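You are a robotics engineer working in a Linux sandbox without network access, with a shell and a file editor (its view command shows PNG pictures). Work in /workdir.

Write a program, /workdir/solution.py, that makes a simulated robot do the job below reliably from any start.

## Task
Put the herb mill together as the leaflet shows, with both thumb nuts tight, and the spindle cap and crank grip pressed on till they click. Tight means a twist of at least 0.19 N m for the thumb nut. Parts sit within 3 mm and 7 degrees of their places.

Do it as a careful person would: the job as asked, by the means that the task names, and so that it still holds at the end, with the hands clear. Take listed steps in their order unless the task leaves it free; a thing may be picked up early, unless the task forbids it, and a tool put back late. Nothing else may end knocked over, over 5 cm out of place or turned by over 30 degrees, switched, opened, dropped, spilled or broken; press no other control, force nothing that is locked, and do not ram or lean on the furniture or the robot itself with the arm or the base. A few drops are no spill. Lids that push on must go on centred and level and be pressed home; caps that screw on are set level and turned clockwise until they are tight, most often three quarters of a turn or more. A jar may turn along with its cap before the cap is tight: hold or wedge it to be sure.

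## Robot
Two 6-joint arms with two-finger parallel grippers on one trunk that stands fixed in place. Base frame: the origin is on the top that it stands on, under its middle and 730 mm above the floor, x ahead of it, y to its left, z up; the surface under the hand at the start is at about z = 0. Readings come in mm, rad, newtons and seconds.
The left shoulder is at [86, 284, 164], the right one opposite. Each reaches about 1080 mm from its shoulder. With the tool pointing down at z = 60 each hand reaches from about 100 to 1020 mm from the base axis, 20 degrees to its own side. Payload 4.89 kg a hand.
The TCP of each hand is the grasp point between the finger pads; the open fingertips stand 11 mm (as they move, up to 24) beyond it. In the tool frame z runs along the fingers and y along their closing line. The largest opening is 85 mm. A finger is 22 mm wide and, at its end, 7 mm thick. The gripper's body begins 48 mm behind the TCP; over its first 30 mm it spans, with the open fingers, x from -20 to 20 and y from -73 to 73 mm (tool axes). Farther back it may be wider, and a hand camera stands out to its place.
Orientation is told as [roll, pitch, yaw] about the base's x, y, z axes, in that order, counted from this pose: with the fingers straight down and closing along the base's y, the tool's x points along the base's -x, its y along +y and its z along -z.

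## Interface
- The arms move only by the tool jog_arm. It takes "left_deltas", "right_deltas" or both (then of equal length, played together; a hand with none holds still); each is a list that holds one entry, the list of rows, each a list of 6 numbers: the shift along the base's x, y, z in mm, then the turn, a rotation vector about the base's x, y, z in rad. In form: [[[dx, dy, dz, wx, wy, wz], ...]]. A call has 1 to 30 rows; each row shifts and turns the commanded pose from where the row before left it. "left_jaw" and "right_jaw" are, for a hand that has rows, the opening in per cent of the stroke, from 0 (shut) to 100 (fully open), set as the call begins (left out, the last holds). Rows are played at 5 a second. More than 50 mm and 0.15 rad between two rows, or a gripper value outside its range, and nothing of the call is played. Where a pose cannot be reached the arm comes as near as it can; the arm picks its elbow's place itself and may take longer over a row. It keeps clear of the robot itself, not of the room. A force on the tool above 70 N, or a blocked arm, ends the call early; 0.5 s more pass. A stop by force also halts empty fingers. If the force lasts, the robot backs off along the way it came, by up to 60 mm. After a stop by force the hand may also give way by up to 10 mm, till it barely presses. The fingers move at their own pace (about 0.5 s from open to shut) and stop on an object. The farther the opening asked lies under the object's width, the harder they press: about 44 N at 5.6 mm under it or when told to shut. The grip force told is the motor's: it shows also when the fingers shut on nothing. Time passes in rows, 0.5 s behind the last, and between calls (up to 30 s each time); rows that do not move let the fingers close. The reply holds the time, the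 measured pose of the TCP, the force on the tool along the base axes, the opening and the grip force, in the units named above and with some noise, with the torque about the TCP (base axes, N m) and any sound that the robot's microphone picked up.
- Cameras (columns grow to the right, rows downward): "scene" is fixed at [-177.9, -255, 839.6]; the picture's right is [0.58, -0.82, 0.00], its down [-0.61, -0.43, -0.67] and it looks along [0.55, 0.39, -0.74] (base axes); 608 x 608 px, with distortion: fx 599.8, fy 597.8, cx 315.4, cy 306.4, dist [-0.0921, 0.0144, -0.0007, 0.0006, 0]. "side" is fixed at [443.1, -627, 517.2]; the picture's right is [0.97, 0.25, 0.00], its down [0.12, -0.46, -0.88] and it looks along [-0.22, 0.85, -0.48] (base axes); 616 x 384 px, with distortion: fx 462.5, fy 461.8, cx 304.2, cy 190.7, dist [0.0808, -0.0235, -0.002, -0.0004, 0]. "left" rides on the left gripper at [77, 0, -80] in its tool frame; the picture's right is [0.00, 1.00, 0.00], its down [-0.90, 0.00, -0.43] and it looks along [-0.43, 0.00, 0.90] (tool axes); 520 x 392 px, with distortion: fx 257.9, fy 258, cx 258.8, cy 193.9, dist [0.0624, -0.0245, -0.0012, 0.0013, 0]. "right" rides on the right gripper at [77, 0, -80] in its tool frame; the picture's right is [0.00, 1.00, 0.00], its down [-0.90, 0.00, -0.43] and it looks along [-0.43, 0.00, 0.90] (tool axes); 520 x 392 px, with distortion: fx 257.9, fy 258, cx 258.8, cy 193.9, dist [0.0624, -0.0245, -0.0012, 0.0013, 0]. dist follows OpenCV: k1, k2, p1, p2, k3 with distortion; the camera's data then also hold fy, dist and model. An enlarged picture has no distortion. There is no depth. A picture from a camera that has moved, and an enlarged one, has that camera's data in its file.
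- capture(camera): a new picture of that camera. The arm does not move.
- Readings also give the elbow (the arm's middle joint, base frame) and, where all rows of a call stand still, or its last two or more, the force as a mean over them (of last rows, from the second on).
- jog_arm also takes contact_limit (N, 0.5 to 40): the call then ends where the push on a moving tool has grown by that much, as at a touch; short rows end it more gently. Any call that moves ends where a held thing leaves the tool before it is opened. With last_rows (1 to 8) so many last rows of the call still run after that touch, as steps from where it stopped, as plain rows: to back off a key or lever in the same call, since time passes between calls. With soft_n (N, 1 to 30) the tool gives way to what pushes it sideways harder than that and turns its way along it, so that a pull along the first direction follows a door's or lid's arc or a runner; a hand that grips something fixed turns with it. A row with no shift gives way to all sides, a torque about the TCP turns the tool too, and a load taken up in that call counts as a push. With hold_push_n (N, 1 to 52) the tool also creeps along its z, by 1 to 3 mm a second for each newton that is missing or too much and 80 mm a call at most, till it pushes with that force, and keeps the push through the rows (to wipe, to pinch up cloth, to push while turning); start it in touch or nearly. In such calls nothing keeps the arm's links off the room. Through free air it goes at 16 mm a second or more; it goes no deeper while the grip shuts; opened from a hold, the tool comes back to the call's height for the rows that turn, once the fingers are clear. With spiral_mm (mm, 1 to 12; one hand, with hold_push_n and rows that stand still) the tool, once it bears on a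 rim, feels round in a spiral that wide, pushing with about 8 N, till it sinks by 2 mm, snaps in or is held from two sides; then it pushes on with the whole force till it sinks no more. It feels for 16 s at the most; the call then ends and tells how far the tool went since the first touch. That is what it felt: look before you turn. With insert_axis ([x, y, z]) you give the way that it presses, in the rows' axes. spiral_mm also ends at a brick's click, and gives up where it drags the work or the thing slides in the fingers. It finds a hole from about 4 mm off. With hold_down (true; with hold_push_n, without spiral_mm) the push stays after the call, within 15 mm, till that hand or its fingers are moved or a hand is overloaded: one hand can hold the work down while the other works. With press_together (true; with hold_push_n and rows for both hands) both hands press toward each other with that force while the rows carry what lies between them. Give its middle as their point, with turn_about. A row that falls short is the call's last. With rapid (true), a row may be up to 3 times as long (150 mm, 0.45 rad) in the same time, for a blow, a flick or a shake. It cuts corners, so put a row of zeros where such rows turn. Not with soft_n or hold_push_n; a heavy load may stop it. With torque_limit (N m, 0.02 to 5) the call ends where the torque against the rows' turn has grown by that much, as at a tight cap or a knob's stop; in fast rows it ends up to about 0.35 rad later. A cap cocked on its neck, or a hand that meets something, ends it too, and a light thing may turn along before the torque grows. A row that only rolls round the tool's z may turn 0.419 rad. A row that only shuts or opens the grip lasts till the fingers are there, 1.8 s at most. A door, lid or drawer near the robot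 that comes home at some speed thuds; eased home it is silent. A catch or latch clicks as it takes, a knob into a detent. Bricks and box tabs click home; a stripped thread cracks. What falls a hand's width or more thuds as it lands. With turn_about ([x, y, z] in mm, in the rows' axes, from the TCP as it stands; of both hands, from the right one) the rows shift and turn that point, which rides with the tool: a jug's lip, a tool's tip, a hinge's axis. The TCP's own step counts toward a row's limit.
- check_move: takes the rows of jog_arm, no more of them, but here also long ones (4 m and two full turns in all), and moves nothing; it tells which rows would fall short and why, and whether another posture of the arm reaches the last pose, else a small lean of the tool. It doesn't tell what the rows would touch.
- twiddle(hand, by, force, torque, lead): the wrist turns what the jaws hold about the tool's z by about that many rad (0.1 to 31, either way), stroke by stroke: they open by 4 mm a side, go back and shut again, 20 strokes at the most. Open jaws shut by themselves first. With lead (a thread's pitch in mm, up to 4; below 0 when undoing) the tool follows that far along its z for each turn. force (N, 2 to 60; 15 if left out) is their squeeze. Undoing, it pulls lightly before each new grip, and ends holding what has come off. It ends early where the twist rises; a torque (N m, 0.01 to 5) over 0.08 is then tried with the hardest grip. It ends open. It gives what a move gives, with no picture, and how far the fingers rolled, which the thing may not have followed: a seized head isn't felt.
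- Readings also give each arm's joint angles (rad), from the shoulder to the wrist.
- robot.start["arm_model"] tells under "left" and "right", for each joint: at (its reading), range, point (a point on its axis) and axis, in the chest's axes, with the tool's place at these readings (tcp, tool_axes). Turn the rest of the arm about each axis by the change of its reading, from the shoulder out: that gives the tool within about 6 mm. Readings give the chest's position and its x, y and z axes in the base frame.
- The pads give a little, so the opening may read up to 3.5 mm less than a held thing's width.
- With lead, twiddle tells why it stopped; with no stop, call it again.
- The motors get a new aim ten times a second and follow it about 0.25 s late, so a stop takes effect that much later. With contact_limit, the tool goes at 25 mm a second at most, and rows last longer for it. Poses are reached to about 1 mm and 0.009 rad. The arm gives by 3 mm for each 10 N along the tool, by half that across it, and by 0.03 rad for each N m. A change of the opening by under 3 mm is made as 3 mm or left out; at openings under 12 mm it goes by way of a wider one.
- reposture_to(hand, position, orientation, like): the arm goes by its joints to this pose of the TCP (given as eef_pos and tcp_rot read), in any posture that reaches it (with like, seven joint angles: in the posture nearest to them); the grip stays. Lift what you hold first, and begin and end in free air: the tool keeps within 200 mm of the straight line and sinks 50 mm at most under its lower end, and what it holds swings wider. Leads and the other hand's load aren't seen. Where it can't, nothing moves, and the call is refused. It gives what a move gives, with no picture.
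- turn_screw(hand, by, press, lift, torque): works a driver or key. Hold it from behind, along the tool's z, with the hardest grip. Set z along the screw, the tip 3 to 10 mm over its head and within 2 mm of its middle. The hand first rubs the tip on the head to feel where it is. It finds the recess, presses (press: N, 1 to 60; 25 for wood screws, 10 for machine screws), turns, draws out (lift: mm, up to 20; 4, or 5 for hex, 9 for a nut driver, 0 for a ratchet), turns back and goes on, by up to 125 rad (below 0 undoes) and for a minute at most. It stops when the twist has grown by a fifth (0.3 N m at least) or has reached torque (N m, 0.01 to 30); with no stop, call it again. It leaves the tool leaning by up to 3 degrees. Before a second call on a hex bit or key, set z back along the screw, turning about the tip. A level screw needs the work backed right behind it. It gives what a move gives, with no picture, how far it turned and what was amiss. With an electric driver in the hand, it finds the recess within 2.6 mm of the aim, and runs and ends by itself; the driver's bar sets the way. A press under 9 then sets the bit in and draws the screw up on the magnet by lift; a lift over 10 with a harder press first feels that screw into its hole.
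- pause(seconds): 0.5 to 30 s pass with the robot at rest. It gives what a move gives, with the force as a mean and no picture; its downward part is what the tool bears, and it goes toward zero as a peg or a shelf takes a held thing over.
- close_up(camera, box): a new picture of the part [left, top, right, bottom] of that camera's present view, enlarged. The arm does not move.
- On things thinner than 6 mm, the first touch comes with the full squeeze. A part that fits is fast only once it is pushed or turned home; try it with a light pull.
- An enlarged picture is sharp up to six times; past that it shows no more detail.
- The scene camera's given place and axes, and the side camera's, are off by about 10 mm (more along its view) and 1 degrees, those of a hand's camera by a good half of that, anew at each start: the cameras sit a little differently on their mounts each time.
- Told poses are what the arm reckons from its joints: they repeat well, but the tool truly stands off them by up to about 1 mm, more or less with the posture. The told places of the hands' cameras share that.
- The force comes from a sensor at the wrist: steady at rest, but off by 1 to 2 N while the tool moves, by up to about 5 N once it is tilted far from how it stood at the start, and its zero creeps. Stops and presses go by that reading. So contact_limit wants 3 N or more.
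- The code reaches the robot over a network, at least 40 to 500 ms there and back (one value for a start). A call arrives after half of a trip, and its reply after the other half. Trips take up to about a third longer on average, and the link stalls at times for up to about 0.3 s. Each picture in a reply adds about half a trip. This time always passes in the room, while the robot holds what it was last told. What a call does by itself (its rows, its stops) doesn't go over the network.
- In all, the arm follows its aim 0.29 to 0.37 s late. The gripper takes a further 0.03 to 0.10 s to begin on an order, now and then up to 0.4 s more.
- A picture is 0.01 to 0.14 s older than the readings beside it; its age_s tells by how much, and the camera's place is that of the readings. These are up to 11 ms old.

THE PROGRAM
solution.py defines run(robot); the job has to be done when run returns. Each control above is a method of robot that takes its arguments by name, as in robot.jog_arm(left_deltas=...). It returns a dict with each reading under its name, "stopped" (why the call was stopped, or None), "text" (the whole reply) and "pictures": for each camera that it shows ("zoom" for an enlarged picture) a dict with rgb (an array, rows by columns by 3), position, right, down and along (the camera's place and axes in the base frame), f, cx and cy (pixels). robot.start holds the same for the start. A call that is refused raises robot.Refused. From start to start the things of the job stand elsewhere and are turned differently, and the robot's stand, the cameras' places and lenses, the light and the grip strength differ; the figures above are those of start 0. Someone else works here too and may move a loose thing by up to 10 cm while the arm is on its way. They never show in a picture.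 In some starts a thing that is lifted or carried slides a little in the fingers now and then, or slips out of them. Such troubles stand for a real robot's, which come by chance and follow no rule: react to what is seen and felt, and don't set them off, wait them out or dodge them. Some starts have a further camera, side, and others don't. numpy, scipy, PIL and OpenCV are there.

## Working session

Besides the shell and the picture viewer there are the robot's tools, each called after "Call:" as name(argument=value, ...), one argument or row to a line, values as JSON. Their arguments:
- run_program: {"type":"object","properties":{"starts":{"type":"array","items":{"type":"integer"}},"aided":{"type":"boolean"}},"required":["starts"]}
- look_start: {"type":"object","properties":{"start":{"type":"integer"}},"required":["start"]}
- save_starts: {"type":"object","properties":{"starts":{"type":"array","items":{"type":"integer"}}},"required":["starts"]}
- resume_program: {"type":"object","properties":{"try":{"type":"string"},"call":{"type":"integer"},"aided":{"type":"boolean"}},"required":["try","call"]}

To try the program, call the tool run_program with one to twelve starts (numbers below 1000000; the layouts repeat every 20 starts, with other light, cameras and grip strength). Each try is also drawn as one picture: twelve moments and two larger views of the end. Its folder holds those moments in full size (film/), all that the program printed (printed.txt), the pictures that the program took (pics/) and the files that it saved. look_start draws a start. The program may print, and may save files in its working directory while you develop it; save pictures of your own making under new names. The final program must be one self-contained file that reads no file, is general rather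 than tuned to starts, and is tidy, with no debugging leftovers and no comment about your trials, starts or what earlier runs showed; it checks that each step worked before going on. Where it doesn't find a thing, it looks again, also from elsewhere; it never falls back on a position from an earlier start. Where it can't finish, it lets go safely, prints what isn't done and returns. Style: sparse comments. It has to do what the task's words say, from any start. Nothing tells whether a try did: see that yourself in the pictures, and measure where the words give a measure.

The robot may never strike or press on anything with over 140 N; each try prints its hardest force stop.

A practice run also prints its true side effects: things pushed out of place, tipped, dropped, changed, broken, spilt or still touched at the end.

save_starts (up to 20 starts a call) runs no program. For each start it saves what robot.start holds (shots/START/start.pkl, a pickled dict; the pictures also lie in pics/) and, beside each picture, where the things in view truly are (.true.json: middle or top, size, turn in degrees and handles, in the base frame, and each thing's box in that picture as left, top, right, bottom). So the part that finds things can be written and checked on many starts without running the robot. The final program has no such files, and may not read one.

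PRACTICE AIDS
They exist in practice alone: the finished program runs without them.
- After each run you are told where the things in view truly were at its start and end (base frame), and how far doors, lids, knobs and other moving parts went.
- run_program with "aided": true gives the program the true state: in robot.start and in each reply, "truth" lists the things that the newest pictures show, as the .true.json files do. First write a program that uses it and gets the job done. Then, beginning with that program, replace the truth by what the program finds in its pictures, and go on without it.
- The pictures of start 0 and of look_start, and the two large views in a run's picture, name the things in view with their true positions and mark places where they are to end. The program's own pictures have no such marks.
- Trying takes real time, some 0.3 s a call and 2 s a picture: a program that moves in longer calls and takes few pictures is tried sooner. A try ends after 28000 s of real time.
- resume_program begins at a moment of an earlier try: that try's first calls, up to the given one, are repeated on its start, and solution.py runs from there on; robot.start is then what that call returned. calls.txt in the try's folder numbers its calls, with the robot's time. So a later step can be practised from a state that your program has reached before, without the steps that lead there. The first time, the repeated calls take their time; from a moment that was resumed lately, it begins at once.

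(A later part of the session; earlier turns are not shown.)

```bash
cd /workdir && ls src dev runs && wc -l src/*.py dev/*.py
```

```text
dev:
cal1.py
cal2.py
cal3.py
cal4.py
cal5.py
cal6.py
cal7.py
cam4.pkl
e1.py
e2.py
e3.py
e4.py
e5.py
e6.py
e7.py
e8.py
fake.py
harness.py
leaf.py
lib.py
mk.sh
mont.py
ov.py
room.py
sheet.py
shots.py
t1.py
t2.py
t3.py
vis0.py
x1.pkl
x2.pkl
x3.pkl
xl2.py
xlib.py

runs:
002_start0
003_start2
004_start2
005_start16
006_start16
007_start16
008_start36
009_start36
010_start36

src:
a_geom.py
b_shapes.py
c_vision.py
d_room.py
e_hand.py
   75 src/a_geom.py
  201 src/b_shapes.py
  152 src/c_vision.py
  122 src/d_room.py
  183 src/e_hand.py
   25 dev/cal1.py
   31 dev/cal2.py
   11 dev/cal3.py
   20 dev/cal4.py
   31 dev/cal5.py
   15 dev/cal6.py
   56 dev/cal7.py
   43 dev/e1.py
   45 dev/e2.py
   25 dev/e3.py
   41 dev/e4.py
   26 dev/e5.py
   48 dev/e6.py
   20 dev/e7.py
   27 dev/e8.py
   39 dev/fake.py
   63 dev/harness.py
   22 dev/leaf.py
   13 dev/lib.py
   12 dev/mont.py
    9 dev/ov.py
   22 dev/room.py
   13 dev/sheet.py
   14 dev/shots.py
   18 dev/t1.py
    8 dev/t2.py
    6 dev/t3.py
   87 dev/vis0.py
   87 dev/xl2.py
   64 dev/xlib.py
 1674 total
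```

```bash
cd /workdir && cat src/a_geom.py src/b_shapes.py src/c_vision.py
```

```text
"""Assembles the herb mill. Lengths are in mm; poses are 4 x 4 matrices in the base frame."""
import cv2
import numpy as np
from scipy.spatial.transform import Rotation

# ---------------------------------------------------------------- geometry

EX, EY, EZ = np.eye(3)
DOWN = np.diag([-1.0, 1.0, -1.0])


def rot(vector):
    return Rotation.from_rotvec(vector).as_matrix()


def rotvec(matrix):
    return Rotation.from_matrix(matrix[:3, :3]).as_rotvec()


def frame(position=(0, 0, 0), matrix=np.eye(3)):
    pose = np.eye(4)
    pose[:3, :3], pose[:3, 3] = matrix, position
    return pose


def shift(x=0.0, y=0.0, z=0.0):
    return frame((x, y, z))


def turn(degrees, axis=EZ):
    return frame(matrix=rot(np.radians(degrees) * axis))


def flat(x, y, yaw=0.0, z=0.0):
    return shift(x, y, z) @ turn(yaw)


def nudge(six):
    """The pose for a shift in mm and a rotation vector in degrees."""
    return frame(six[:3], rot(np.radians(six[3:])))


def inv(pose):
    return frame(-pose[:3, :3].T @ pose[:3, 3], pose[:3, :3].T)


def apply(pose, points):
    return np.asarray(points, float) @ pose[:3, :3].T + pose[:3, 3]


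def yaw_of(pose):
    return np.degrees(np.arctan2(pose[1, 0] - pose[0, 1], pose[0, 0] + pose[1, 1]))


def tilt_of(pose):
    return np.degrees(np.arccos(np.clip(pose[2, 2], -1, 1)))


def wrap(angle, period=360.0):
    return (angle + period / 2) % period - period / 2


def norm(vectors):
    return np.linalg.norm(vectors, axis=-1)


def unit(vectors):
    return vectors / np.maximum(norm(vectors), 1e-9)[..., None]


def spokes(count):
    angles = np.arange(count) * 2 * np.pi / count
    return np.c_[np.cos(angles), np.sin(angles), np.zeros(count)]


# ---------------------------------------------------------------- what things look like


class Shape:
    """A thing's visible edges, and the convex solids that hide edges and that the arms avoid."""

    def __init__(self, spacing=2.0):
        self.spacing = spacing
        self.points, self.tangents = np.zeros((0, 3)), np.zeros((0, 3))
        self.solids, self.cones, self.blocks = [], [], []

    def add(self, points, tangents):
        self.points = np.r_[self.points, points]
        self.tangents = np.r_[self.tangents, np.broadcast_to(tangents, points.shape)]
        return self

    def line(self, start, end, least=3):
        start, end = np.array(start, float), np.array(end, float)
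        count = max(least, int(norm(end - start) / self.spacing))
        share = 0.04 + 0.92 * (np.arange(count)[:, None] + 0.5) / count
        return self.add(start + share * (end - start), unit(end - start))

    def polygon(self, corners, z):
        for start, end in zip(corners, corners[1:] + corners[:1]):
            self.line((*start, z), (*end, z))
        return self

    def rectangle(self, half_x, y0, y1, z):
        return self.polygon([(-half_x, y0), (half_x, y0), (half_x, y1), (-half_x, y1)], z)

    def circle(self, radius, z, x=0.0):
        out = spokes(max(17, int(2 * np.pi * radius / self.spacing)))
        return self.add(out * radius + (x, 0, z), np.cross(EZ, out))

    def box(self, xs, ys, zs):
        low, high = np.sort(np.array([xs, ys, zs], float)).T
        self.solids.append((np.r_[np.eye(3), -np.eye(3)], np.r_[high, -low]))
        self.blocks.append([*(low + high) / 2, *(high - low) / 2, 0.0])
        return self

    def lathe(self, profile, x=0.0):
        """A turned body from (radius, height) pairs; its outline depends on the point of view."""
        out = spokes(20)
        for (r0, z0), (r1, z1) in zip(profile, profile[1:]):
            normals = unit(out - (r1 - r0) / (z1 - z0) * EZ)
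            offsets = np.sum(normals * (out * r0 * 0.988 + (x, 0, z0)), 1)
            self.solids.append((np.r_[normals, [EZ, -EZ]], np.r_[offsets, z1 + 0.2, 0.2 - z0]))
            self.cones.append((x, r0, z0, r1, z1))
            self.blocks.append([x, 0, (z0 + z1) / 2, 0, 0, (z1 - z0) / 2, max(r0, r1)])
        return self

    def hides(self, points, eye):
        hidden = np.zeros(len(points), bool)
        for normals, offsets in self.solids:
            rate = (eye - points) @ normals.T
            cut = (offsets - 0.35 - points @ normals.T) / np.where(rate == 0, 1e-12, rate)
            enter = np.where(rate < 0, cut, 0).max(1).clip(0)
            hidden |= enter < np.where(rate >= 0, cut, 1).min(1).clip(None, 1)
        return hidden

    def outline(self, eye):
        """Points and directions of the edges that can be seen from the eye."""
        edges = Shape(self.spacing).add(self.points, self.tangents)
        for x, r0, z0, r1, z1 in self.cones:
            dx, dy, dz = eye - (x, 0, z0)
            cosine = (r0 + (r1 - r0) / (z1 - z0) * dz) / max(np.hypot(dx, dy), 1e-6)
            if abs(cosine) < 0.85:
                for angle in np.arctan2(dy, dx) + np.array([-1, 1]) * np.arccos(cosine):
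                    out = np.array([np.cos(angle), np.sin(angle), 0])
                    edges.line(out * r0 + (x, 0, z0), out * r1 + (x, 0, z1), 1)
        seen = ~self.hides(edges.points, eye)
        return edges.points[seen], edges.tangents[seen]

    def balls(self):
        """Spheres (x, y, z, radius) that roughly fill the shape."""
        balls = []
        for *centre, hx, hy, hz, radius in self.blocks:
            half = np.array([hx + radius, hy + radius, hz])
            size = np.clip(half.min(), 3.0, 9.0)
            reach = np.maximum(half - size, 0)
            axes = [np.linspace(-r, r, int(np.ceil(r / 9)) + 1) for r in reach]
            grid = np.stack(np.meshgrid(*axes), -1).reshape(-1, 3)
            if radius:
                grid[:, :2] *= np.minimum(1, reach[0] / np.maximum(norm(grid[:, :2]), 1e-9))[:, None]
            balls.append(np.c_[grid + centre, np.full(len(grid), size)])
        return np.concatenate(balls)


STUD_X, STUD_TOP, PIN_X, PIN_TOP = 62.0, 104.0, 70.2, 19.0
BUSH_TOP, FRONT_Y, FLOOR_Z = 66.2, -44.8, 10.0
SPINDLE_LENGTH, SPINDLE_SHOULDER, SPINDLE_IN_STAND = 109.0, 88.2, 4.0
PAD_LENGTH = 37.6


def fingertip(opening):
    """How far the fingertips stand beyond the TCP."""
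    return np.sqrt(57.0 ** 2 - (opening / 2 - 6) ** 2) - 32.8


def pads_shape(opening):
    shape, tip = Shape(1.6), fingertip(opening)
    root = tip - PAD_LENGTH
    for side in (-1, 1):
        face, inner, outer = side * (opening / 2 + np.array([0, 1.57, 6.62]))
        shape.line((-11.02, face, root), (-11.02, face, tip - 4.8)).line((-6.2, face, tip), (6.2, face, tip), 10)
        shape.line((11.02, inner, root), (11.02, inner, tip - 4.8))
        shape.line((11.02, outer, root), (11.02, outer, tip - 4.8))
        shape.line((11.02, inner, root), (11.02, outer, root), 7).line((11.02, face, root), (-11.02, face, root), 6)
        shape.line((9.42, face, tip - 1.23), (9.42, outer, tip - 1.23), 7)
    return shape


def fingers_shape(opening):
    shape, tip = Shape(), fingertip(opening)
    for side in (-1, 1):
        face = side * (opening / 2 - 0.3)
        shape.box((-11.8, 11.8), (face, face + side * 8), (tip - PAD_LENGTH, tip + 0.3))
        shape.box((-9, 9), (face, face + side * 16), (tip - PAD_LENGTH, tip - 3))
        shape.box((-19, 19), (face + side, face + side * 45), (-90, tip - PAD_LENGTH - 1))
    return shape


def housing_shape():
    shape = Shape(4.0).rectangle(75, -47, 47, 66).rectangle(80, -80, 55, 0).rectangle(79.8, -79.8, 54.8, 7.7)
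    shape.box((-80, 80), (-80, 55), (0, FLOOR_Z)).box((-70, 70), (-44.7, 44.7), (0, 52))
    shape.box((-75, 75), (-47, 47), (52, 66))
    shape.spacing = 2.0
    shape.circle(25.65, 66).circle(9.03, BUSH_TOP).circle(5.5, BUSH_TOP)
    for x in (-STUD_X, STUD_X):
        shape.circle(7.5, 90.1, x).lathe([(7.5, 66), (7.5, 90.1)], x).lathe([(3, 90.1), (3, STUD_TOP)], x)
    return shape


def drawer_shape():
    shape = Shape(3.0).rectangle(27.7, 0.6, 79, 31).rectangle(24.2, 3.9, 75.7, 31)
    shape.spacing = 2.0
    shape.rectangle(29.8, -7.4, 0, 38).rectangle(29.8, -7.4, 0, 0)
    for x in (-8, 8):
        shape.line((x, -25, 19), (x, -13.5, 19))
    shape.box((-27.7, 27.7), (0, 79), (0, 31)).box((-29.8, 29.8), (-7.4, 0), (0, 38))
    return shape.box((-6, 6), (-26, -7.4), (13, 25))


def spindle_shape():
    shape = Shape(3.0).lathe([(4, 0), (4, SPINDLE_SHOULDER)]).circle(4, SPINDLE_SHOULDER)
    shape.spacing = 0.7
    shape.rectangle(2.5, -2.5, 2.5, SPINDLE_LENGTH)
    return shape.box((-2.6, 2.6), (-2.6, 2.6), (SPINDLE_SHOULDER, SPINDLE_LENGTH))


def stand_shape():
    shape = Shape(2.5).rectangle(27.3, -27.3, 27.3, 30).rectangle(27.4, -27.4, 27.4, 0).circle(4.8, 30)
    return shape.box((-27.4, 27.4), (-27.4, 27.4), (0, 30))


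def hopper_shape():
    corners = [(74, -13), (74, 13), (60.2, 26.9), (-60.2, 26.9)]
    corners += [(-x, -y) for x, y in corners]
    shape = Shape(4.0).polygon(corners, 3.5).polygon(corners, 0)
    shape.box((-60, 60), (-26.9, 26.9), (0, 3.5)).box((-74, 74), (-13, 13), (0, 3.5))
    shape.spacing = 2.0
    shape.lathe([(21, 3.5), (30, 26), (30, 42)])
    for radius in (30, 26.95, 10.05, 4.65):
        shape.circle(radius, 42)
    for side in (-1, 1):
        shape.circle(4.1, 3.5, side * STUD_X)
        shape.line((side * 10, 4, 42), (side * 26, 4, 42)).line((side * 10, -4, 42), (side * 26, -4, 42))
    return shape


def crank_shape():
    bar = [(10, -6.8), (79, -6.8), (79, 6.8), (10, 6.8)]
    shape = Shape(2.5).polygon(bar, 4.8).polygon(bar, 0).box((9, 79), (-6.8, 6.8), (0, 4.8))
    shape.spacing = 1.5
    shape.circle(10.75, 11.9).circle(10.75, 0).lathe([(10.75, 0), (10.75, 11.9)]).rectangle(3.3, -3.3, 3.3, 11.9)
    return shape.lathe([(3, 4.8), (3, PIN_TOP - 1)], PIN_X).circle(2.05, PIN_TOP, PIN_X)


def turned(profile, rims, spacing=1.5):
    shape = Shape(spacing).lathe(profile)
    for radius, z in rims:
        shape.circle(radius, z)
    return shape


SHAPES = {
    "housing": housing_shape(),
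    "drawer": drawer_shape(),
    "stand": stand_shape(),
    "spindle": spindle_shape(),
    "spring": turned([(7.4, 1), (7.4, 11)], [(7.4, 10.5), (5.4, 10.5), (7.4, 1)], 1.0),
    "cone": turned([(15.6, 0), (15.6, 8), (8.7, 20)], [(15.6, 0), (8.7, 20), (4.25, 20)], 1.0),
    "ring": turned([(25, 0), (25, 30)], [(25, 30), (19.45, 30), (25, 0)], 2.0),
    "hopper": hopper_shape(),
    "nut": turned([(9, 0), (9, 7.5), (12.3, 7.9), (12.3, 22)], [(12.3, 22), (3.45, 22), (12.3, 7.9)], 1.2),
    "crank": crank_shape(),
    "cap": turned([(10, 0), (10, 12), (7, 15)], [(10, 0), (10, 12), (7, 15)], 1.2),
    "grip": turned([(9, 0), (13, 16), (13, 25), (11, 29), (6, 31)], [(9, 0), (13, 16), (13, 25), (11, 29)]),
}


# ---------------------------------------------------------------- fitting shapes to pictures


class View:
    """An undistorted picture, its camera's pose, and the things that may block its sight."""

    def __init__(self, picture, pose, blockers=()):
        self.rgb, self.pose, self.blockers = picture["rgb"], pose, list(blockers)
        self.focal, self.centre = picture["f"], np.array([picture["cx"], picture["cy"]])
        self.size = np.array(self.rgb.shape[1::-1])
        self.image = cv2.GaussianBlur(self.rgb.astype(np.float32), (0, 0), 0.9)
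        self.field, self.grain = edge_field(self.image)
        self.blurred = {0: self.field}

    def pixels(self, points):
        local = apply(inv(self.pose), points)
        return local[..., :2] / np.maximum(local[..., 2:], 1.0) * self.focal + self.centre

    def inside(self, pixels, border=3):
        return np.all((pixels > border) & (pixels < self.size - 1 - border), -1)

    def blocked(self, points):
        hidden = np.zeros(len(points), bool)
        for pose, shape in self.blockers:
            hidden |= shape.hides(apply(inv(pose), points), apply(inv(pose), self.pose[:3, 3]))
        return hidden

    def edges(self, shape, pose):
        points, tangents = shape.outline(apply(inv(pose), self.pose[:3, 3]))
        placed = apply(pose, points)
        seen = self.inside(self.pixels(placed)) & ~self.blocked(placed)
        return points[seen], tangents[seen]

    def trace(self, points, tangents, poses):
        """Pixels and edge directions for a stack of poses."""
        local = inv(self.pose) @ poses
        at = points @ local[..., :3, :3].swapaxes(-1, -2) + local[..., None, :3, 3]
        along = tangents @ local[..., :3, :3].swapaxes(-1, -2)
        ray = at[..., :2] / np.maximum(at[..., 2:], 1.0)
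        return ray * self.focal + self.centre, unit(along[..., :2] - ray * along[..., 2:])

    def agreement(self, points, tangents, poses, blur=0):
        """Per pose and point: 1 where the picture has an edge that runs the same way."""
        if blur not in self.blurred:
            self.blurred[blur] = cv2.GaussianBlur(self.field, (0, 0), blur)
        pixels, along = self.trace(points, tangents, poses)
        at = np.clip(np.rint(pixels), 0, self.size - 1).astype(int)
        field = self.blurred[blur][at[..., 1], at[..., 0]]
        ax, ay = along[..., 0], along[..., 1]
        return (field[..., 0] * (ay * ay - ax * ax) - field[..., 1] * 2 * ax * ay) * self.inside(pixels)

    def nearest_edges(self, points, tangents, pose, reach):
        """Lines (normal, offset) of the picture's edges next to the points, and which were found."""
        pixels, along = self.trace(points, tangents, pose)
        normals = np.c_[-along[:, 1], along[:, 0]]
        steps = np.arange(-reach - 1.0, reach + 1.1, 0.5)
        profile = 0.0
        for aside in (-1.5, 0.0, 1.5):
            at = (pixels + aside * along)[:, None] + normals[:, None] * steps[:, None]
            profile += cv2.remap(self.image, at.astype(np.float32), None, cv2.INTER_LINEAR,
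                                 borderMode=cv2.BORDER_REPLICATE) / 3
        slope = norm(profile[:, 2:] - profile[:, :-2])
        before, peak, after, steps = slope[:, :-2], slope[:, 1:-1], slope[:, 2:], steps[2:-2]
        merit = np.sqrt(peak) * np.exp(-(steps / reach) ** 2)
        merit *= (peak >= after) & (peak > before) & (peak > 0.8 * self.grain)
        best = np.arange(len(points)), merit.argmax(1)
        bend = np.minimum(before[best] - 2 * peak[best] + after[best], -1e-6)
        offsets = steps[best[1]] + 0.25 * (before[best] - after[best]) / bend
        return normals, np.sum(pixels * normals, 1) + offsets, merit[best] > 0


def edge_field(image):
    """Edge direction as a doubled angle, with a length that saturates above the picture's grain."""
    gx, gy = (cv2.Sobel(image, cv2.CV_32F, *order, scale=1 / 8) for order in ((1, 0), (0, 1)))
    xx, yy, xy = (gx * gx).sum(2), (gy * gy).sum(2), (gx * gy).sum(2)
    grain = max(2.2 * float(np.sqrt(np.percentile((xx + yy)[::3, ::3], 35))), 1.5)
    return np.dstack([xx - yy, 2 * xy]) / (xx + yy + grain ** 2)[..., None], grain


def nudged(pose, sixes, pivot):
    moves = np.tile(np.eye(4), (len(sixes), 1, 1))
    moves[:, :3, :3] = rot(np.radians(sixes[:, 3:]))
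    moves[:, :3, 3] = sixes[:, :3] + pivot - moves[:, :3, :3] @ pivot
    return pose @ moves


def search(shape, views, guess, spans, pivot):
    """Coarse-to-fine search for the best-matching poses within the spans (mm and degrees)."""
    sights = [(view, *view.edges(shape, guess)) for view in views]
    sights = [(view, p[::1 + len(p) // 260], t[::1 + len(p) // 260]) for view, p, t in sights if len(p)]
    if not sights:
        return np.zeros((1, 6))
    probes = nudged(guess, np.r_[np.zeros((1, 6)), np.eye(6)], pivot)
    traces = [view.trace(p, t, probes)[0] for view, p, t in sights]
    gain = np.max([norm(trace[1:] - trace[0]).mean(1) for trace in traces], 0) + 1e-6
    cell = 2
    while np.prod(2 * np.rint(spans * gain / cell) + 1) > 5000:
        cell *= 2
    counts = np.rint(spans * gain / cell)
    grid = np.stack(np.meshgrid(*[np.arange(-n, n + 1) for n in counts]), -1).reshape(-1, 6) * cell / gain
    around = np.stack(np.meshgrid(*[[-1, 0, 1] if span else [0] for span in spans]), -1).reshape(-1, 6)
    while True:
        poses = nudged(guess, grid, pivot)
        score = sum(view.agreement(p, t, poses, 0.55 * cell if cell > 1 else 0).sum(1) for view, p, t in sights)
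        best = []
        for index in np.argsort(-score)[:400]:
            if all(np.abs((grid[index] - other) * gain).max() > 1.5 * cell for other in best):
                best.append(grid[index])
                if len(best) == (3 if cell == 1 else min(24, 2500 // len(around))):
                    break
        if cell == 1:
            return np.array(best)
        cell //= 2
        grid = (np.array(best)[:, None] + around * cell / gain).reshape(-1, 6)
        grid = grid[np.all(np.abs(grid) <= spans + 2 * cell / gain, 1)]


def refine(shape, views, guess, six, sigmas, pivot):
    """Robust least squares on the nearest edges; sigmas say how far each freedom may stray."""
    free = np.flatnonzero(sigmas)
    six = six.copy()
    for reach in (3.0, 2.5, 2.0, 2.0):
        pose, sights = nudged(guess, six[None], pivot)[0], []
        for view in views:
            points, tangents = view.edges(shape, pose)
            if len(points):
                normals, offsets, found = view.nearest_edges(points, tangents, pose, reach)
                sights.append((view, points[found], tangents[found], normals[found], offsets[found]))
        for _ in range(3 if sights else 0):
            poses = nudged(guess, np.r_[[six], six + 0.01 * np.eye(6)[free]], pivot)
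            errors = np.hstack([np.sum(view.trace(p, t, poses)[0] * n, -1) - d for view, p, t, n, d in sights])
            slopes, weights = (errors[1:] - errors[0]) / 0.01, 0.3 / (1 + (errors[0] * 3 / reach) ** 2)
            prior = sigmas[free] ** -2.0
            six[free] -= np.linalg.solve((slopes * weights) @ slopes.T + np.diag(prior),
                                         (slopes * weights) @ errors[0] + prior * six[free])
    return nudged(guess, six[None], pivot)[0]


def match(shape, views, pose):
    """How well the pictures bear out the shape at this pose: about 0 for not at all, 1 at best."""
    scores = np.concatenate([view.agreement(*view.edges(shape, pose), pose) for view in views])
    return float(scores.sum() / max(len(scores), 25))


def locate(shape, views, guess, spans, sigmas=None, pivot=(0, 0, 0)):
    spans, pivot = np.array(spans, float), np.array(pivot, float)
    sigmas = spans if sigmas is None else np.array(sigmas, float)
    poses = [refine(shape, views, guess, six, sigmas, pivot) for six in search(shape, views, guess, spans, pivot)]
    scores = [match(shape, views, pose) for pose in poses]
    return poses[int(np.argmax(scores))], max(scores)
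```

```bash
cd /workdir && cat src/d_room.py src/e_hand.py
```

```text
# ---------------------------------------------------------------- the room and what the arms must avoid

LEAFLET_LEAN, LEAFLET_HALF, LEAFLET_TOP = np.radians(59.0), 211.0, 266.0
UPPER_ARM, FOREARM, WRIST_OFFSET, WRIST_LINK, TOOL_LENGTH = 425.0, 392.0, 134.0, 100.0, 242.0


class Thing:
    def __init__(self, kind, pose, shape=None):
        self.kind, self.pose, self.shape = kind, pose, shape or SHAPES[kind]
        self.fitted = False

    def gaps(self, points):
        blocks = np.array(self.shape.blocks)
        out = np.abs(apply(inv(self.pose), points)[:, None] - blocks[:, :3]) - blocks[:, 3:6]
        aside = norm(np.maximum(out[..., :2], 0)) + np.minimum(out[..., :2].max(-1), 0) - blocks[:, 6]
        both = np.stack([aside, out[..., 2]], -1)
        return (norm(np.maximum(both, 0)) + np.minimum(both.max(-1), 0)).min(1)


def string(start, end, radius, count):
    """Spheres in a row; start and end may be stacks of points."""
    share = np.linspace(0, 1, count)[:, None]
    centres = np.asarray(start, float)[..., None, :] * (1 - share) + np.asarray(end, float)[..., None, :] * share
    return np.concatenate([centres, np.full((*centres.shape[:-1], 1), radius)], -1)


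def gaps_between(balls, others):
    apart = np.sum(balls[..., :3] ** 2, -1)[..., None] + np.sum(others[..., :3] ** 2, -1)[..., None, :]
    apart -= 2 * balls[..., :3] @ others[..., :3].swapaxes(-1, -2)
    return (np.sqrt(np.maximum(apart, 0)) - balls[..., 3:] - others[..., None, :, 3]).min((-1, -2))


def placed(poses, balls):
    centres = balls[:, :3] @ poses[..., :3, :3].swapaxes(-1, -2) + poses[..., None, :3, 3]
    return np.concatenate([centres, np.broadcast_to(balls[:, 3:], (*centres.shape[:-1], 1))], -1)


def hand_balls(opening):
    tip, face = fingertip(opening), opening / 2
    balls = [(0, 0, -100, 41), (0, 0, -130, 42), (79, 0, -88, 23), (52, 0, -104, 20), (-44, 0, -94, 23),
             (-44, 0, -118, 23)]
    for side in (-1, 1):
        for x in (-1, 1):
            balls += [(6 * x, side * (face + 3.3), tip - 5.5, 5), (6 * x, side * (face + 4), tip - 15, 6),
                      (5 * x, side * (face + 6), tip - 27, 8), (11 * x, side * (face + 9), tip - 45, 9),
                      (11 * x, side * (face / 2 + 11), tip / 2 - 61, 9)]
        knuckle, elbow = np.array([0, side * (face + 24), tip - 50]), np.array([0, side * 59, -66 - face / 2])
        balls += [(*knuckle, 11), (*(knuckle + elbow) / 2, 12), (*elbow, 13), (0, side * 30, -82, 20)]
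    return np.array(balls, float)


TRUNK = np.r_[string((0, 0, 10), (0, 0, 70), 52, 3), string((-90, 0, 100), (48, 0, 100), 33, 7),
              string((-10, 0, 110), (-270, 0, 850), 30, 28)]


class Room:
    def __init__(self):
        self.left_wall, self.far_wall, self.leaflet, self.things = 540.0, 640.0, None, []

    def fixed_gaps(self, balls):
        """Distances of spheres from the walls, the leaflet and the trunk, least for each pose."""
        centres, radii = balls[..., :3], balls[..., 3]
        gaps = np.minimum(self.left_wall - centres[..., 1], self.far_wall - centres[..., 0])
        if self.leaflet is None:
            card = np.maximum(400 - centres[..., 0], centres[..., 2] - LEAFLET_TOP)
        else:
            x, y, z = np.moveaxis(apply(inv(self.leaflet), centres), -1, 0)
            face = np.maximum(z * np.cos(LEAFLET_LEAN) - x * np.sin(LEAFLET_LEAN), z - LEAFLET_TOP)
            beside = np.abs(y) - LEAFLET_HALF
            card = np.where((face > 0) & (beside > 0), np.hypot(face, beside), np.maximum(face, beside))
        return np.minimum((np.minimum(gaps, card) - radii).min(-1), gaps_between(balls, TRUNK))

    def thing_gaps(self, balls, skip=()):
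        gaps = np.full(balls.shape[:-1], 100.0)
        low = balls[..., 2] - balls[..., 3] < 230
        for thing in self.things:
            near = low & (norm(balls[..., :2] - thing.pose[:2, 3]) < 160 + balls[..., 3])
            if thing not in skip and near.any():
                gaps[near] = np.minimum(gaps[near], thing.gaps(balls[near][:, :3]) - balls[near][:, 3])
        return gaps.min(-1)


class Arm:
    """Closed-form kinematics; the left arm is worked as the mirror image of the right one."""

    def __init__(self, shoulder):
        self.shoulder = np.array(shoulder, float)
        self.mirror = np.array([1, -np.sign(shoulder[1]), 1])

    def solve(self, poses):
        """For a stack of tool poses: link spheres, slack to the limits (mm), and the unwrapped yaw."""
        tool_x, tool_z = poses[:, :3, 0] * self.mirror, poses[:, :3, 2] * self.mirror
        wrist = (poses[:, :3, 3] - self.shoulder) * self.mirror - TOOL_LENGTH * tool_z
        radius = np.maximum(norm(wrist[:, :2]), WRIST_OFFSET)
        swing = np.arctan2(wrist[:, 1], wrist[:, 0]) - np.arcsin(WRIST_OFFSET / radius)
        out = np.c_[np.cos(swing), np.sin(swing), 0 * swing]
        side = np.cross(EZ, out)
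        link = unit(np.cross(tool_z, side))
        knee = wrist - WRIST_LINK * link - WRIST_OFFSET * side
        ahead, span = np.sum(knee * out, 1), norm(knee)
        lean = np.arctan2(ahead, knee[:, 2]) - np.arccos(
            np.clip((UPPER_ARM ** 2 + span ** 2 - FOREARM ** 2) / (2 * UPPER_ARM * span), -1, 1))
        elbow = UPPER_ARM * (np.sin(lean)[:, None] * out + np.cos(lean)[:, None] * EZ)
        roll = np.arctan2(np.sum(np.cross(tool_x, link) * tool_z, 1), -np.sum(tool_x * link, 1))
        origin = 0 * wrist
        links = np.concatenate([
            string(origin - 130 * EZ, origin, 66, 4), string(60 * side, 150 * side, 66, 3),
            string(138 * side + 0.15 * elbow, 138 * side + elbow, 52, 9),
            string(elbow + 150 * side, elbow + 10 * side, 64, 4),
            string(elbow + 7 * side, knee + 7 * side, 44, 10), string(knee - 18 * side, knee + 134 * side, 50, 4),
            string(wrist - 120 * link, wrist, 46, 3), string(wrist - 25 * tool_z, wrist + 75 * tool_z, 48, 3)], 1)
        slack = np.min([radius - 165, 805 - span, span - 150, 500 * (2.95 - np.abs(roll)), 500 * (lean + 1.5),
                        gaps_between(links[:, -6:], links[:, :14]) + 8], 0)
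        links[..., :3] = links[..., :3] * self.mirror + self.shoulder
        return links, slack, np.degrees(swing - roll) * self.mirror[1]


def tool_pose(position, yaw, pitch=0.0):
    """Fingers down; a positive pitch leans the hand away from its camera's side."""
    return frame(position) @ turn(yaw) @ turn(pitch, EY) @ frame(matrix=DOWN)


# ---------------------------------------------------------------- moving a hand and looking with it

FLIP = frame(matrix=DOWN)
MOUNT = shift(77, 0, -80) @ turn(-25.51, EY) @ turn(90)
PICTURE, STROKE = np.array([520.0, 392.0]), 85.0


class Failed(Exception):
    """A step did not work."""


def told_pose(picture):
    axes = np.c_[picture["right"], picture["down"], picture["along"]]
    return frame(picture["position"], Rotation.from_matrix(axes).as_matrix())


def raised(pose, height):
    return shift(z=height) @ pose


class Hand:
    def __init__(self, robot, side, room):
        self.robot, self.side, self.room, self.other = robot, side, room, None
        self.arm = Arm(np.add(robot.start["arm_model"][side]["point"][0], robot.start["chest position"]))
        self.lens = robot.start["pictures"][side]
        self.mount, self.bias = MOUNT, np.zeros(3)
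        self.load, self.grasp = None, None
        self.read(robot.start)
        self.aim, self.rests = self.pose, 3

    def read(self, reply):
        self.reply = reply
        self.pose = frame(reply[self.side + "_eef_pos"],
                          Rotation.from_euler("xyz", reply[self.side + "_tcp_rot"]).as_matrix() @ DOWN)
        self.opening = float(np.clip(reply[self.side + "_gripper_width"], 0, STROKE))
        self.force = np.array(reply[self.side + "_ft_force"])
        self.moment = np.array(reply[self.side + "_moment"])
        if self.load:
            self.load.pose = self.pose @ self.grasp

    def play(self, poses, opening=None, **options):
        """Runs through the poses, one row each; returns why it stopped early, if it did."""
        if opening is not None:
            options[self.side + "_jaw"] = float(np.clip(100 * opening / STROKE, 0, 100))
        for first in range(0, len(poses), 30):
            start, rows = self.aim, []
            for pose in poses[first:first + 30]:
                rows.append(np.r_[pose[:3, 3] - self.aim[:3, 3], rotvec(pose @ inv(self.aim))].tolist())
                self.aim = pose
            self.read(self.robot.jog_arm(**{self.side + "_deltas": [rows]}, **options))
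            stopped = self.reply["stopped"]
            if stopped and "row's line" in stopped:
                way = unit(self.aim[:3, 3] - start[:3, 3])
                self.aim = shift(*way * (way @ (self.pose - self.aim)[:3, 3])) @ self.aim
            elif stopped or "hold_push_n" in options or "soft_n" in options:
                self.aim, self.rests = self.pose, 0
            if stopped:
                return stopped
        return None

    def rest(self):
        """In free air the tool scatters about its commanded pose, so the mean of its stops tells that pose."""
        self.rests += 1
        gain = max(1 / self.rests, 0.15)
        self.aim = frame(self.aim[:3, 3] + gain * (self.pose - self.aim)[:3, 3],
                         rot(gain * rotvec(self.pose @ inv(self.aim))) @ self.aim[:3, :3])

    def line(self, start, end, step=35.0):
        """Poses after start up to end, turning the way that the wrist's range allows."""
        first, last = yaw_of(start @ FLIP), yaw_of(end @ FLIP)
        swing = wrap(last - first)
        swing += 360 * np.round((np.diff(self.arm.solve(np.array([start, end]))[2])[0] - swing) / 360)
        lean, way = rotvec(turn(-last) @ end @ inv(start) @ turn(first)), end[:3, 3] - start[:3, 3]
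        count = int(np.ceil(max(norm(way) / step, (np.radians(abs(swing)) + norm(lean)) / 0.14, 1)))
        share = np.arange(1, count + 1)[:, None] / count
        poses = np.tile(np.eye(4), (count, 1, 1))
        poses[:, :3, :3] = rot(np.radians(first + share * swing) * EZ) @ rot(share * lean) @ (turn(-first) @ start)[:3, :3]
        poses[:, :3, 3] = start[:3, 3] + share * way
        return poses

    def move(self, pose, step=35.0, still=0, opening=None, **options):
        return self.play([*self.line(self.aim, pose, step), *[pose] * still], opening, **options)

    def set_opening(self, opening):
        self.play([self.aim], opening)

    def balls(self):
        return np.r_[self.arm.solve(self.pose[None])[0][0], placed(self.pose, hand_balls(self.opening))]

    def slack(self, poses, opening, load=None, skip=(), margin=12.0):
        """Per pose, the mm to spare over the arm's limits and the margins kept from everything."""
        poses = np.array(poses)
        links, limits, _ = self.arm.solve(poses)
        hand = placed(poses, hand_balls(opening))
        gaps = [limits, gaps_between(hand, links[:, :30]) - 5, (hand[..., 2] - hand[..., 3]).min(1) + 1,
                self.room.thing_gaps(links[:, 4:], skip) - 4]
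        if load:
            hand = np.concatenate([hand, placed(poses @ load[1], load[0].shape.balls())], 1)
            skip = (*skip, load[0])
        moving = np.concatenate([links[:, 4:], hand], 1)
        gaps += [self.room.fixed_gaps(moving) - 6, gaps_between(moving, self.other.balls()) - 15,
                 self.room.thing_gaps(hand, skip) - margin]
        return np.min(gaps, 0)

    def route(self, start, goal, opening, load=None):
        """The lowest free way up, across and down; None if there is none."""
        ends = self.slack([start, goal], opening, load, margin=0)
        if ends[1] < 0:
            return None
        inward = -np.sign(self.arm.shoulder[1])
        hubs = [None] + [self.arm.shoulder[:2] + (x, inward * y) for x, y in ((290, 220), (220, 380), (340, 90))]
        level = max(start[2, 3], goal[2, 3])
        for rise in (0, 25, 55, 90, 140, 200):
            above = [raised(pose, level + rise - pose[2, 3]) for pose in (start, goal)]
            upright = np.r_[self.line(start, above[0], 25), self.line(above[1], goal, 25)]
            if self.slack(upright, opening, load, margin=0).min() < min(ends[0], 0) - 1:
                continue
            for hub in hubs:
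                corners = list(above)
                if hub is not None:
                    halfway = self.arm.solve(np.array(above))[2].mean()
                    corners.insert(1, tool_pose((*hub, level + rise), halfway))
                across = np.concatenate([self.line(a, b) for a, b in zip(corners, corners[1:])])
                spare = self.slack(np.r_[[above[0]], across], opening, load)
                smooth = np.abs(np.diff(self.arm.solve(np.r_[[above[0]], across])[2])).max() < 60
                if smooth and spare[1:].min() >= min(spare[0], 0) and (spare[0] >= 0 or ends[0] < 0):
                    corners = [start, *corners, goal]
                    legs = [[*self.line(a, b), b] for a, b in zip(corners, corners[1:]) if np.abs(a - b).max() > 1e-3]
                    return [pose for leg in legs for pose in leg] or [goal]
        return None

    def travel(self, goal, opening=None):
        load = (self.load, self.grasp) if self.load else None
        path = self.route(self.aim, goal, self.opening if opening is None else opening, load)
        if path is None:
            raise Failed(f"the {self.side} hand has no free way")
        stopped = self.play(path + [goal], opening)
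        if stopped or norm(self.pose[:3, 3] - goal[:3, 3]) > 8:
            self.aim, self.rests = self.pose, 0
            raise Failed(f"the {self.side} hand did not get through: {stopped}")
        self.rest()

    def settle(self, goal):
        """Comes to a pose in free air as closely as the joints' steps allow."""
        for _ in range(3):
            self.move(goal, 12.0, still=1)
            self.rest()
            if norm((self.pose - goal)[:2, 3]) < 0.65 and norm(rotvec(self.pose @ inv(goal))) < 0.006:
                break

    def zoom(self, box):
        return self.robot.close_up(camera=self.side, box=[float(edge) for edge in box])["pictures"]["zoom"]

    def calibrate(self):
        """Finds how the camera truly sits on the hand, from where it sees the open finger pads."""
        self.play([self.aim] * 3, STROKE)
        picture = self.zoom((90, 190, 430, 392))
        pads, quality = locate(pads_shape(85.2), [View(picture, MOUNT)], np.eye(4), [12, 12, 12, 0, 0, 0],
                               [12, 12, 12, 2, 2, 2])
        self.mount = inv(pads) @ MOUNT
        self.bias = self.pose[:3, 3] - (told_pose(picture) @ inv(MOUNT))[:3, 3]
        return quality

    def look(self, points, skip=()):
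        """An enlarged view that takes in the points; its blockers are all but the skipped things."""
        local = apply(inv(self.pose @ self.mount), points)
        pixels = local[:, :2] / np.maximum(local[:, 2:], 1) * self.lens["f"] + (self.lens["cx"], self.lens["cy"])
        half = PICTURE * np.clip((np.ptp(pixels, axis=0) / PICTURE).max(), 1 / 6, 1) / 2
        middle = np.clip((pixels.min(0) + pixels.max(0)) / 2, half, PICTURE - half)
        picture = self.zoom(np.r_[middle - half, middle + half])
        tool = shift(*self.bias) @ told_pose(picture) @ inv(MOUNT)
        blockers = [(thing.pose, thing.shape) for thing in self.room.things if thing not in skip]
        view = View(picture, tool @ self.mount, [(tool, fingers_shape(self.opening)), *blockers])
        view.tool = tool
        return view


def around(shape, pose, margin):
    """Points that enclose the shape at the pose, with a margin."""
    balls = placed(pose, shape.balls())
    return (balls[:, None, :3] + (balls[:, None, 3:] + margin) * np.r_[np.eye(3), -np.eye(3)]).reshape(-1, 3)
```

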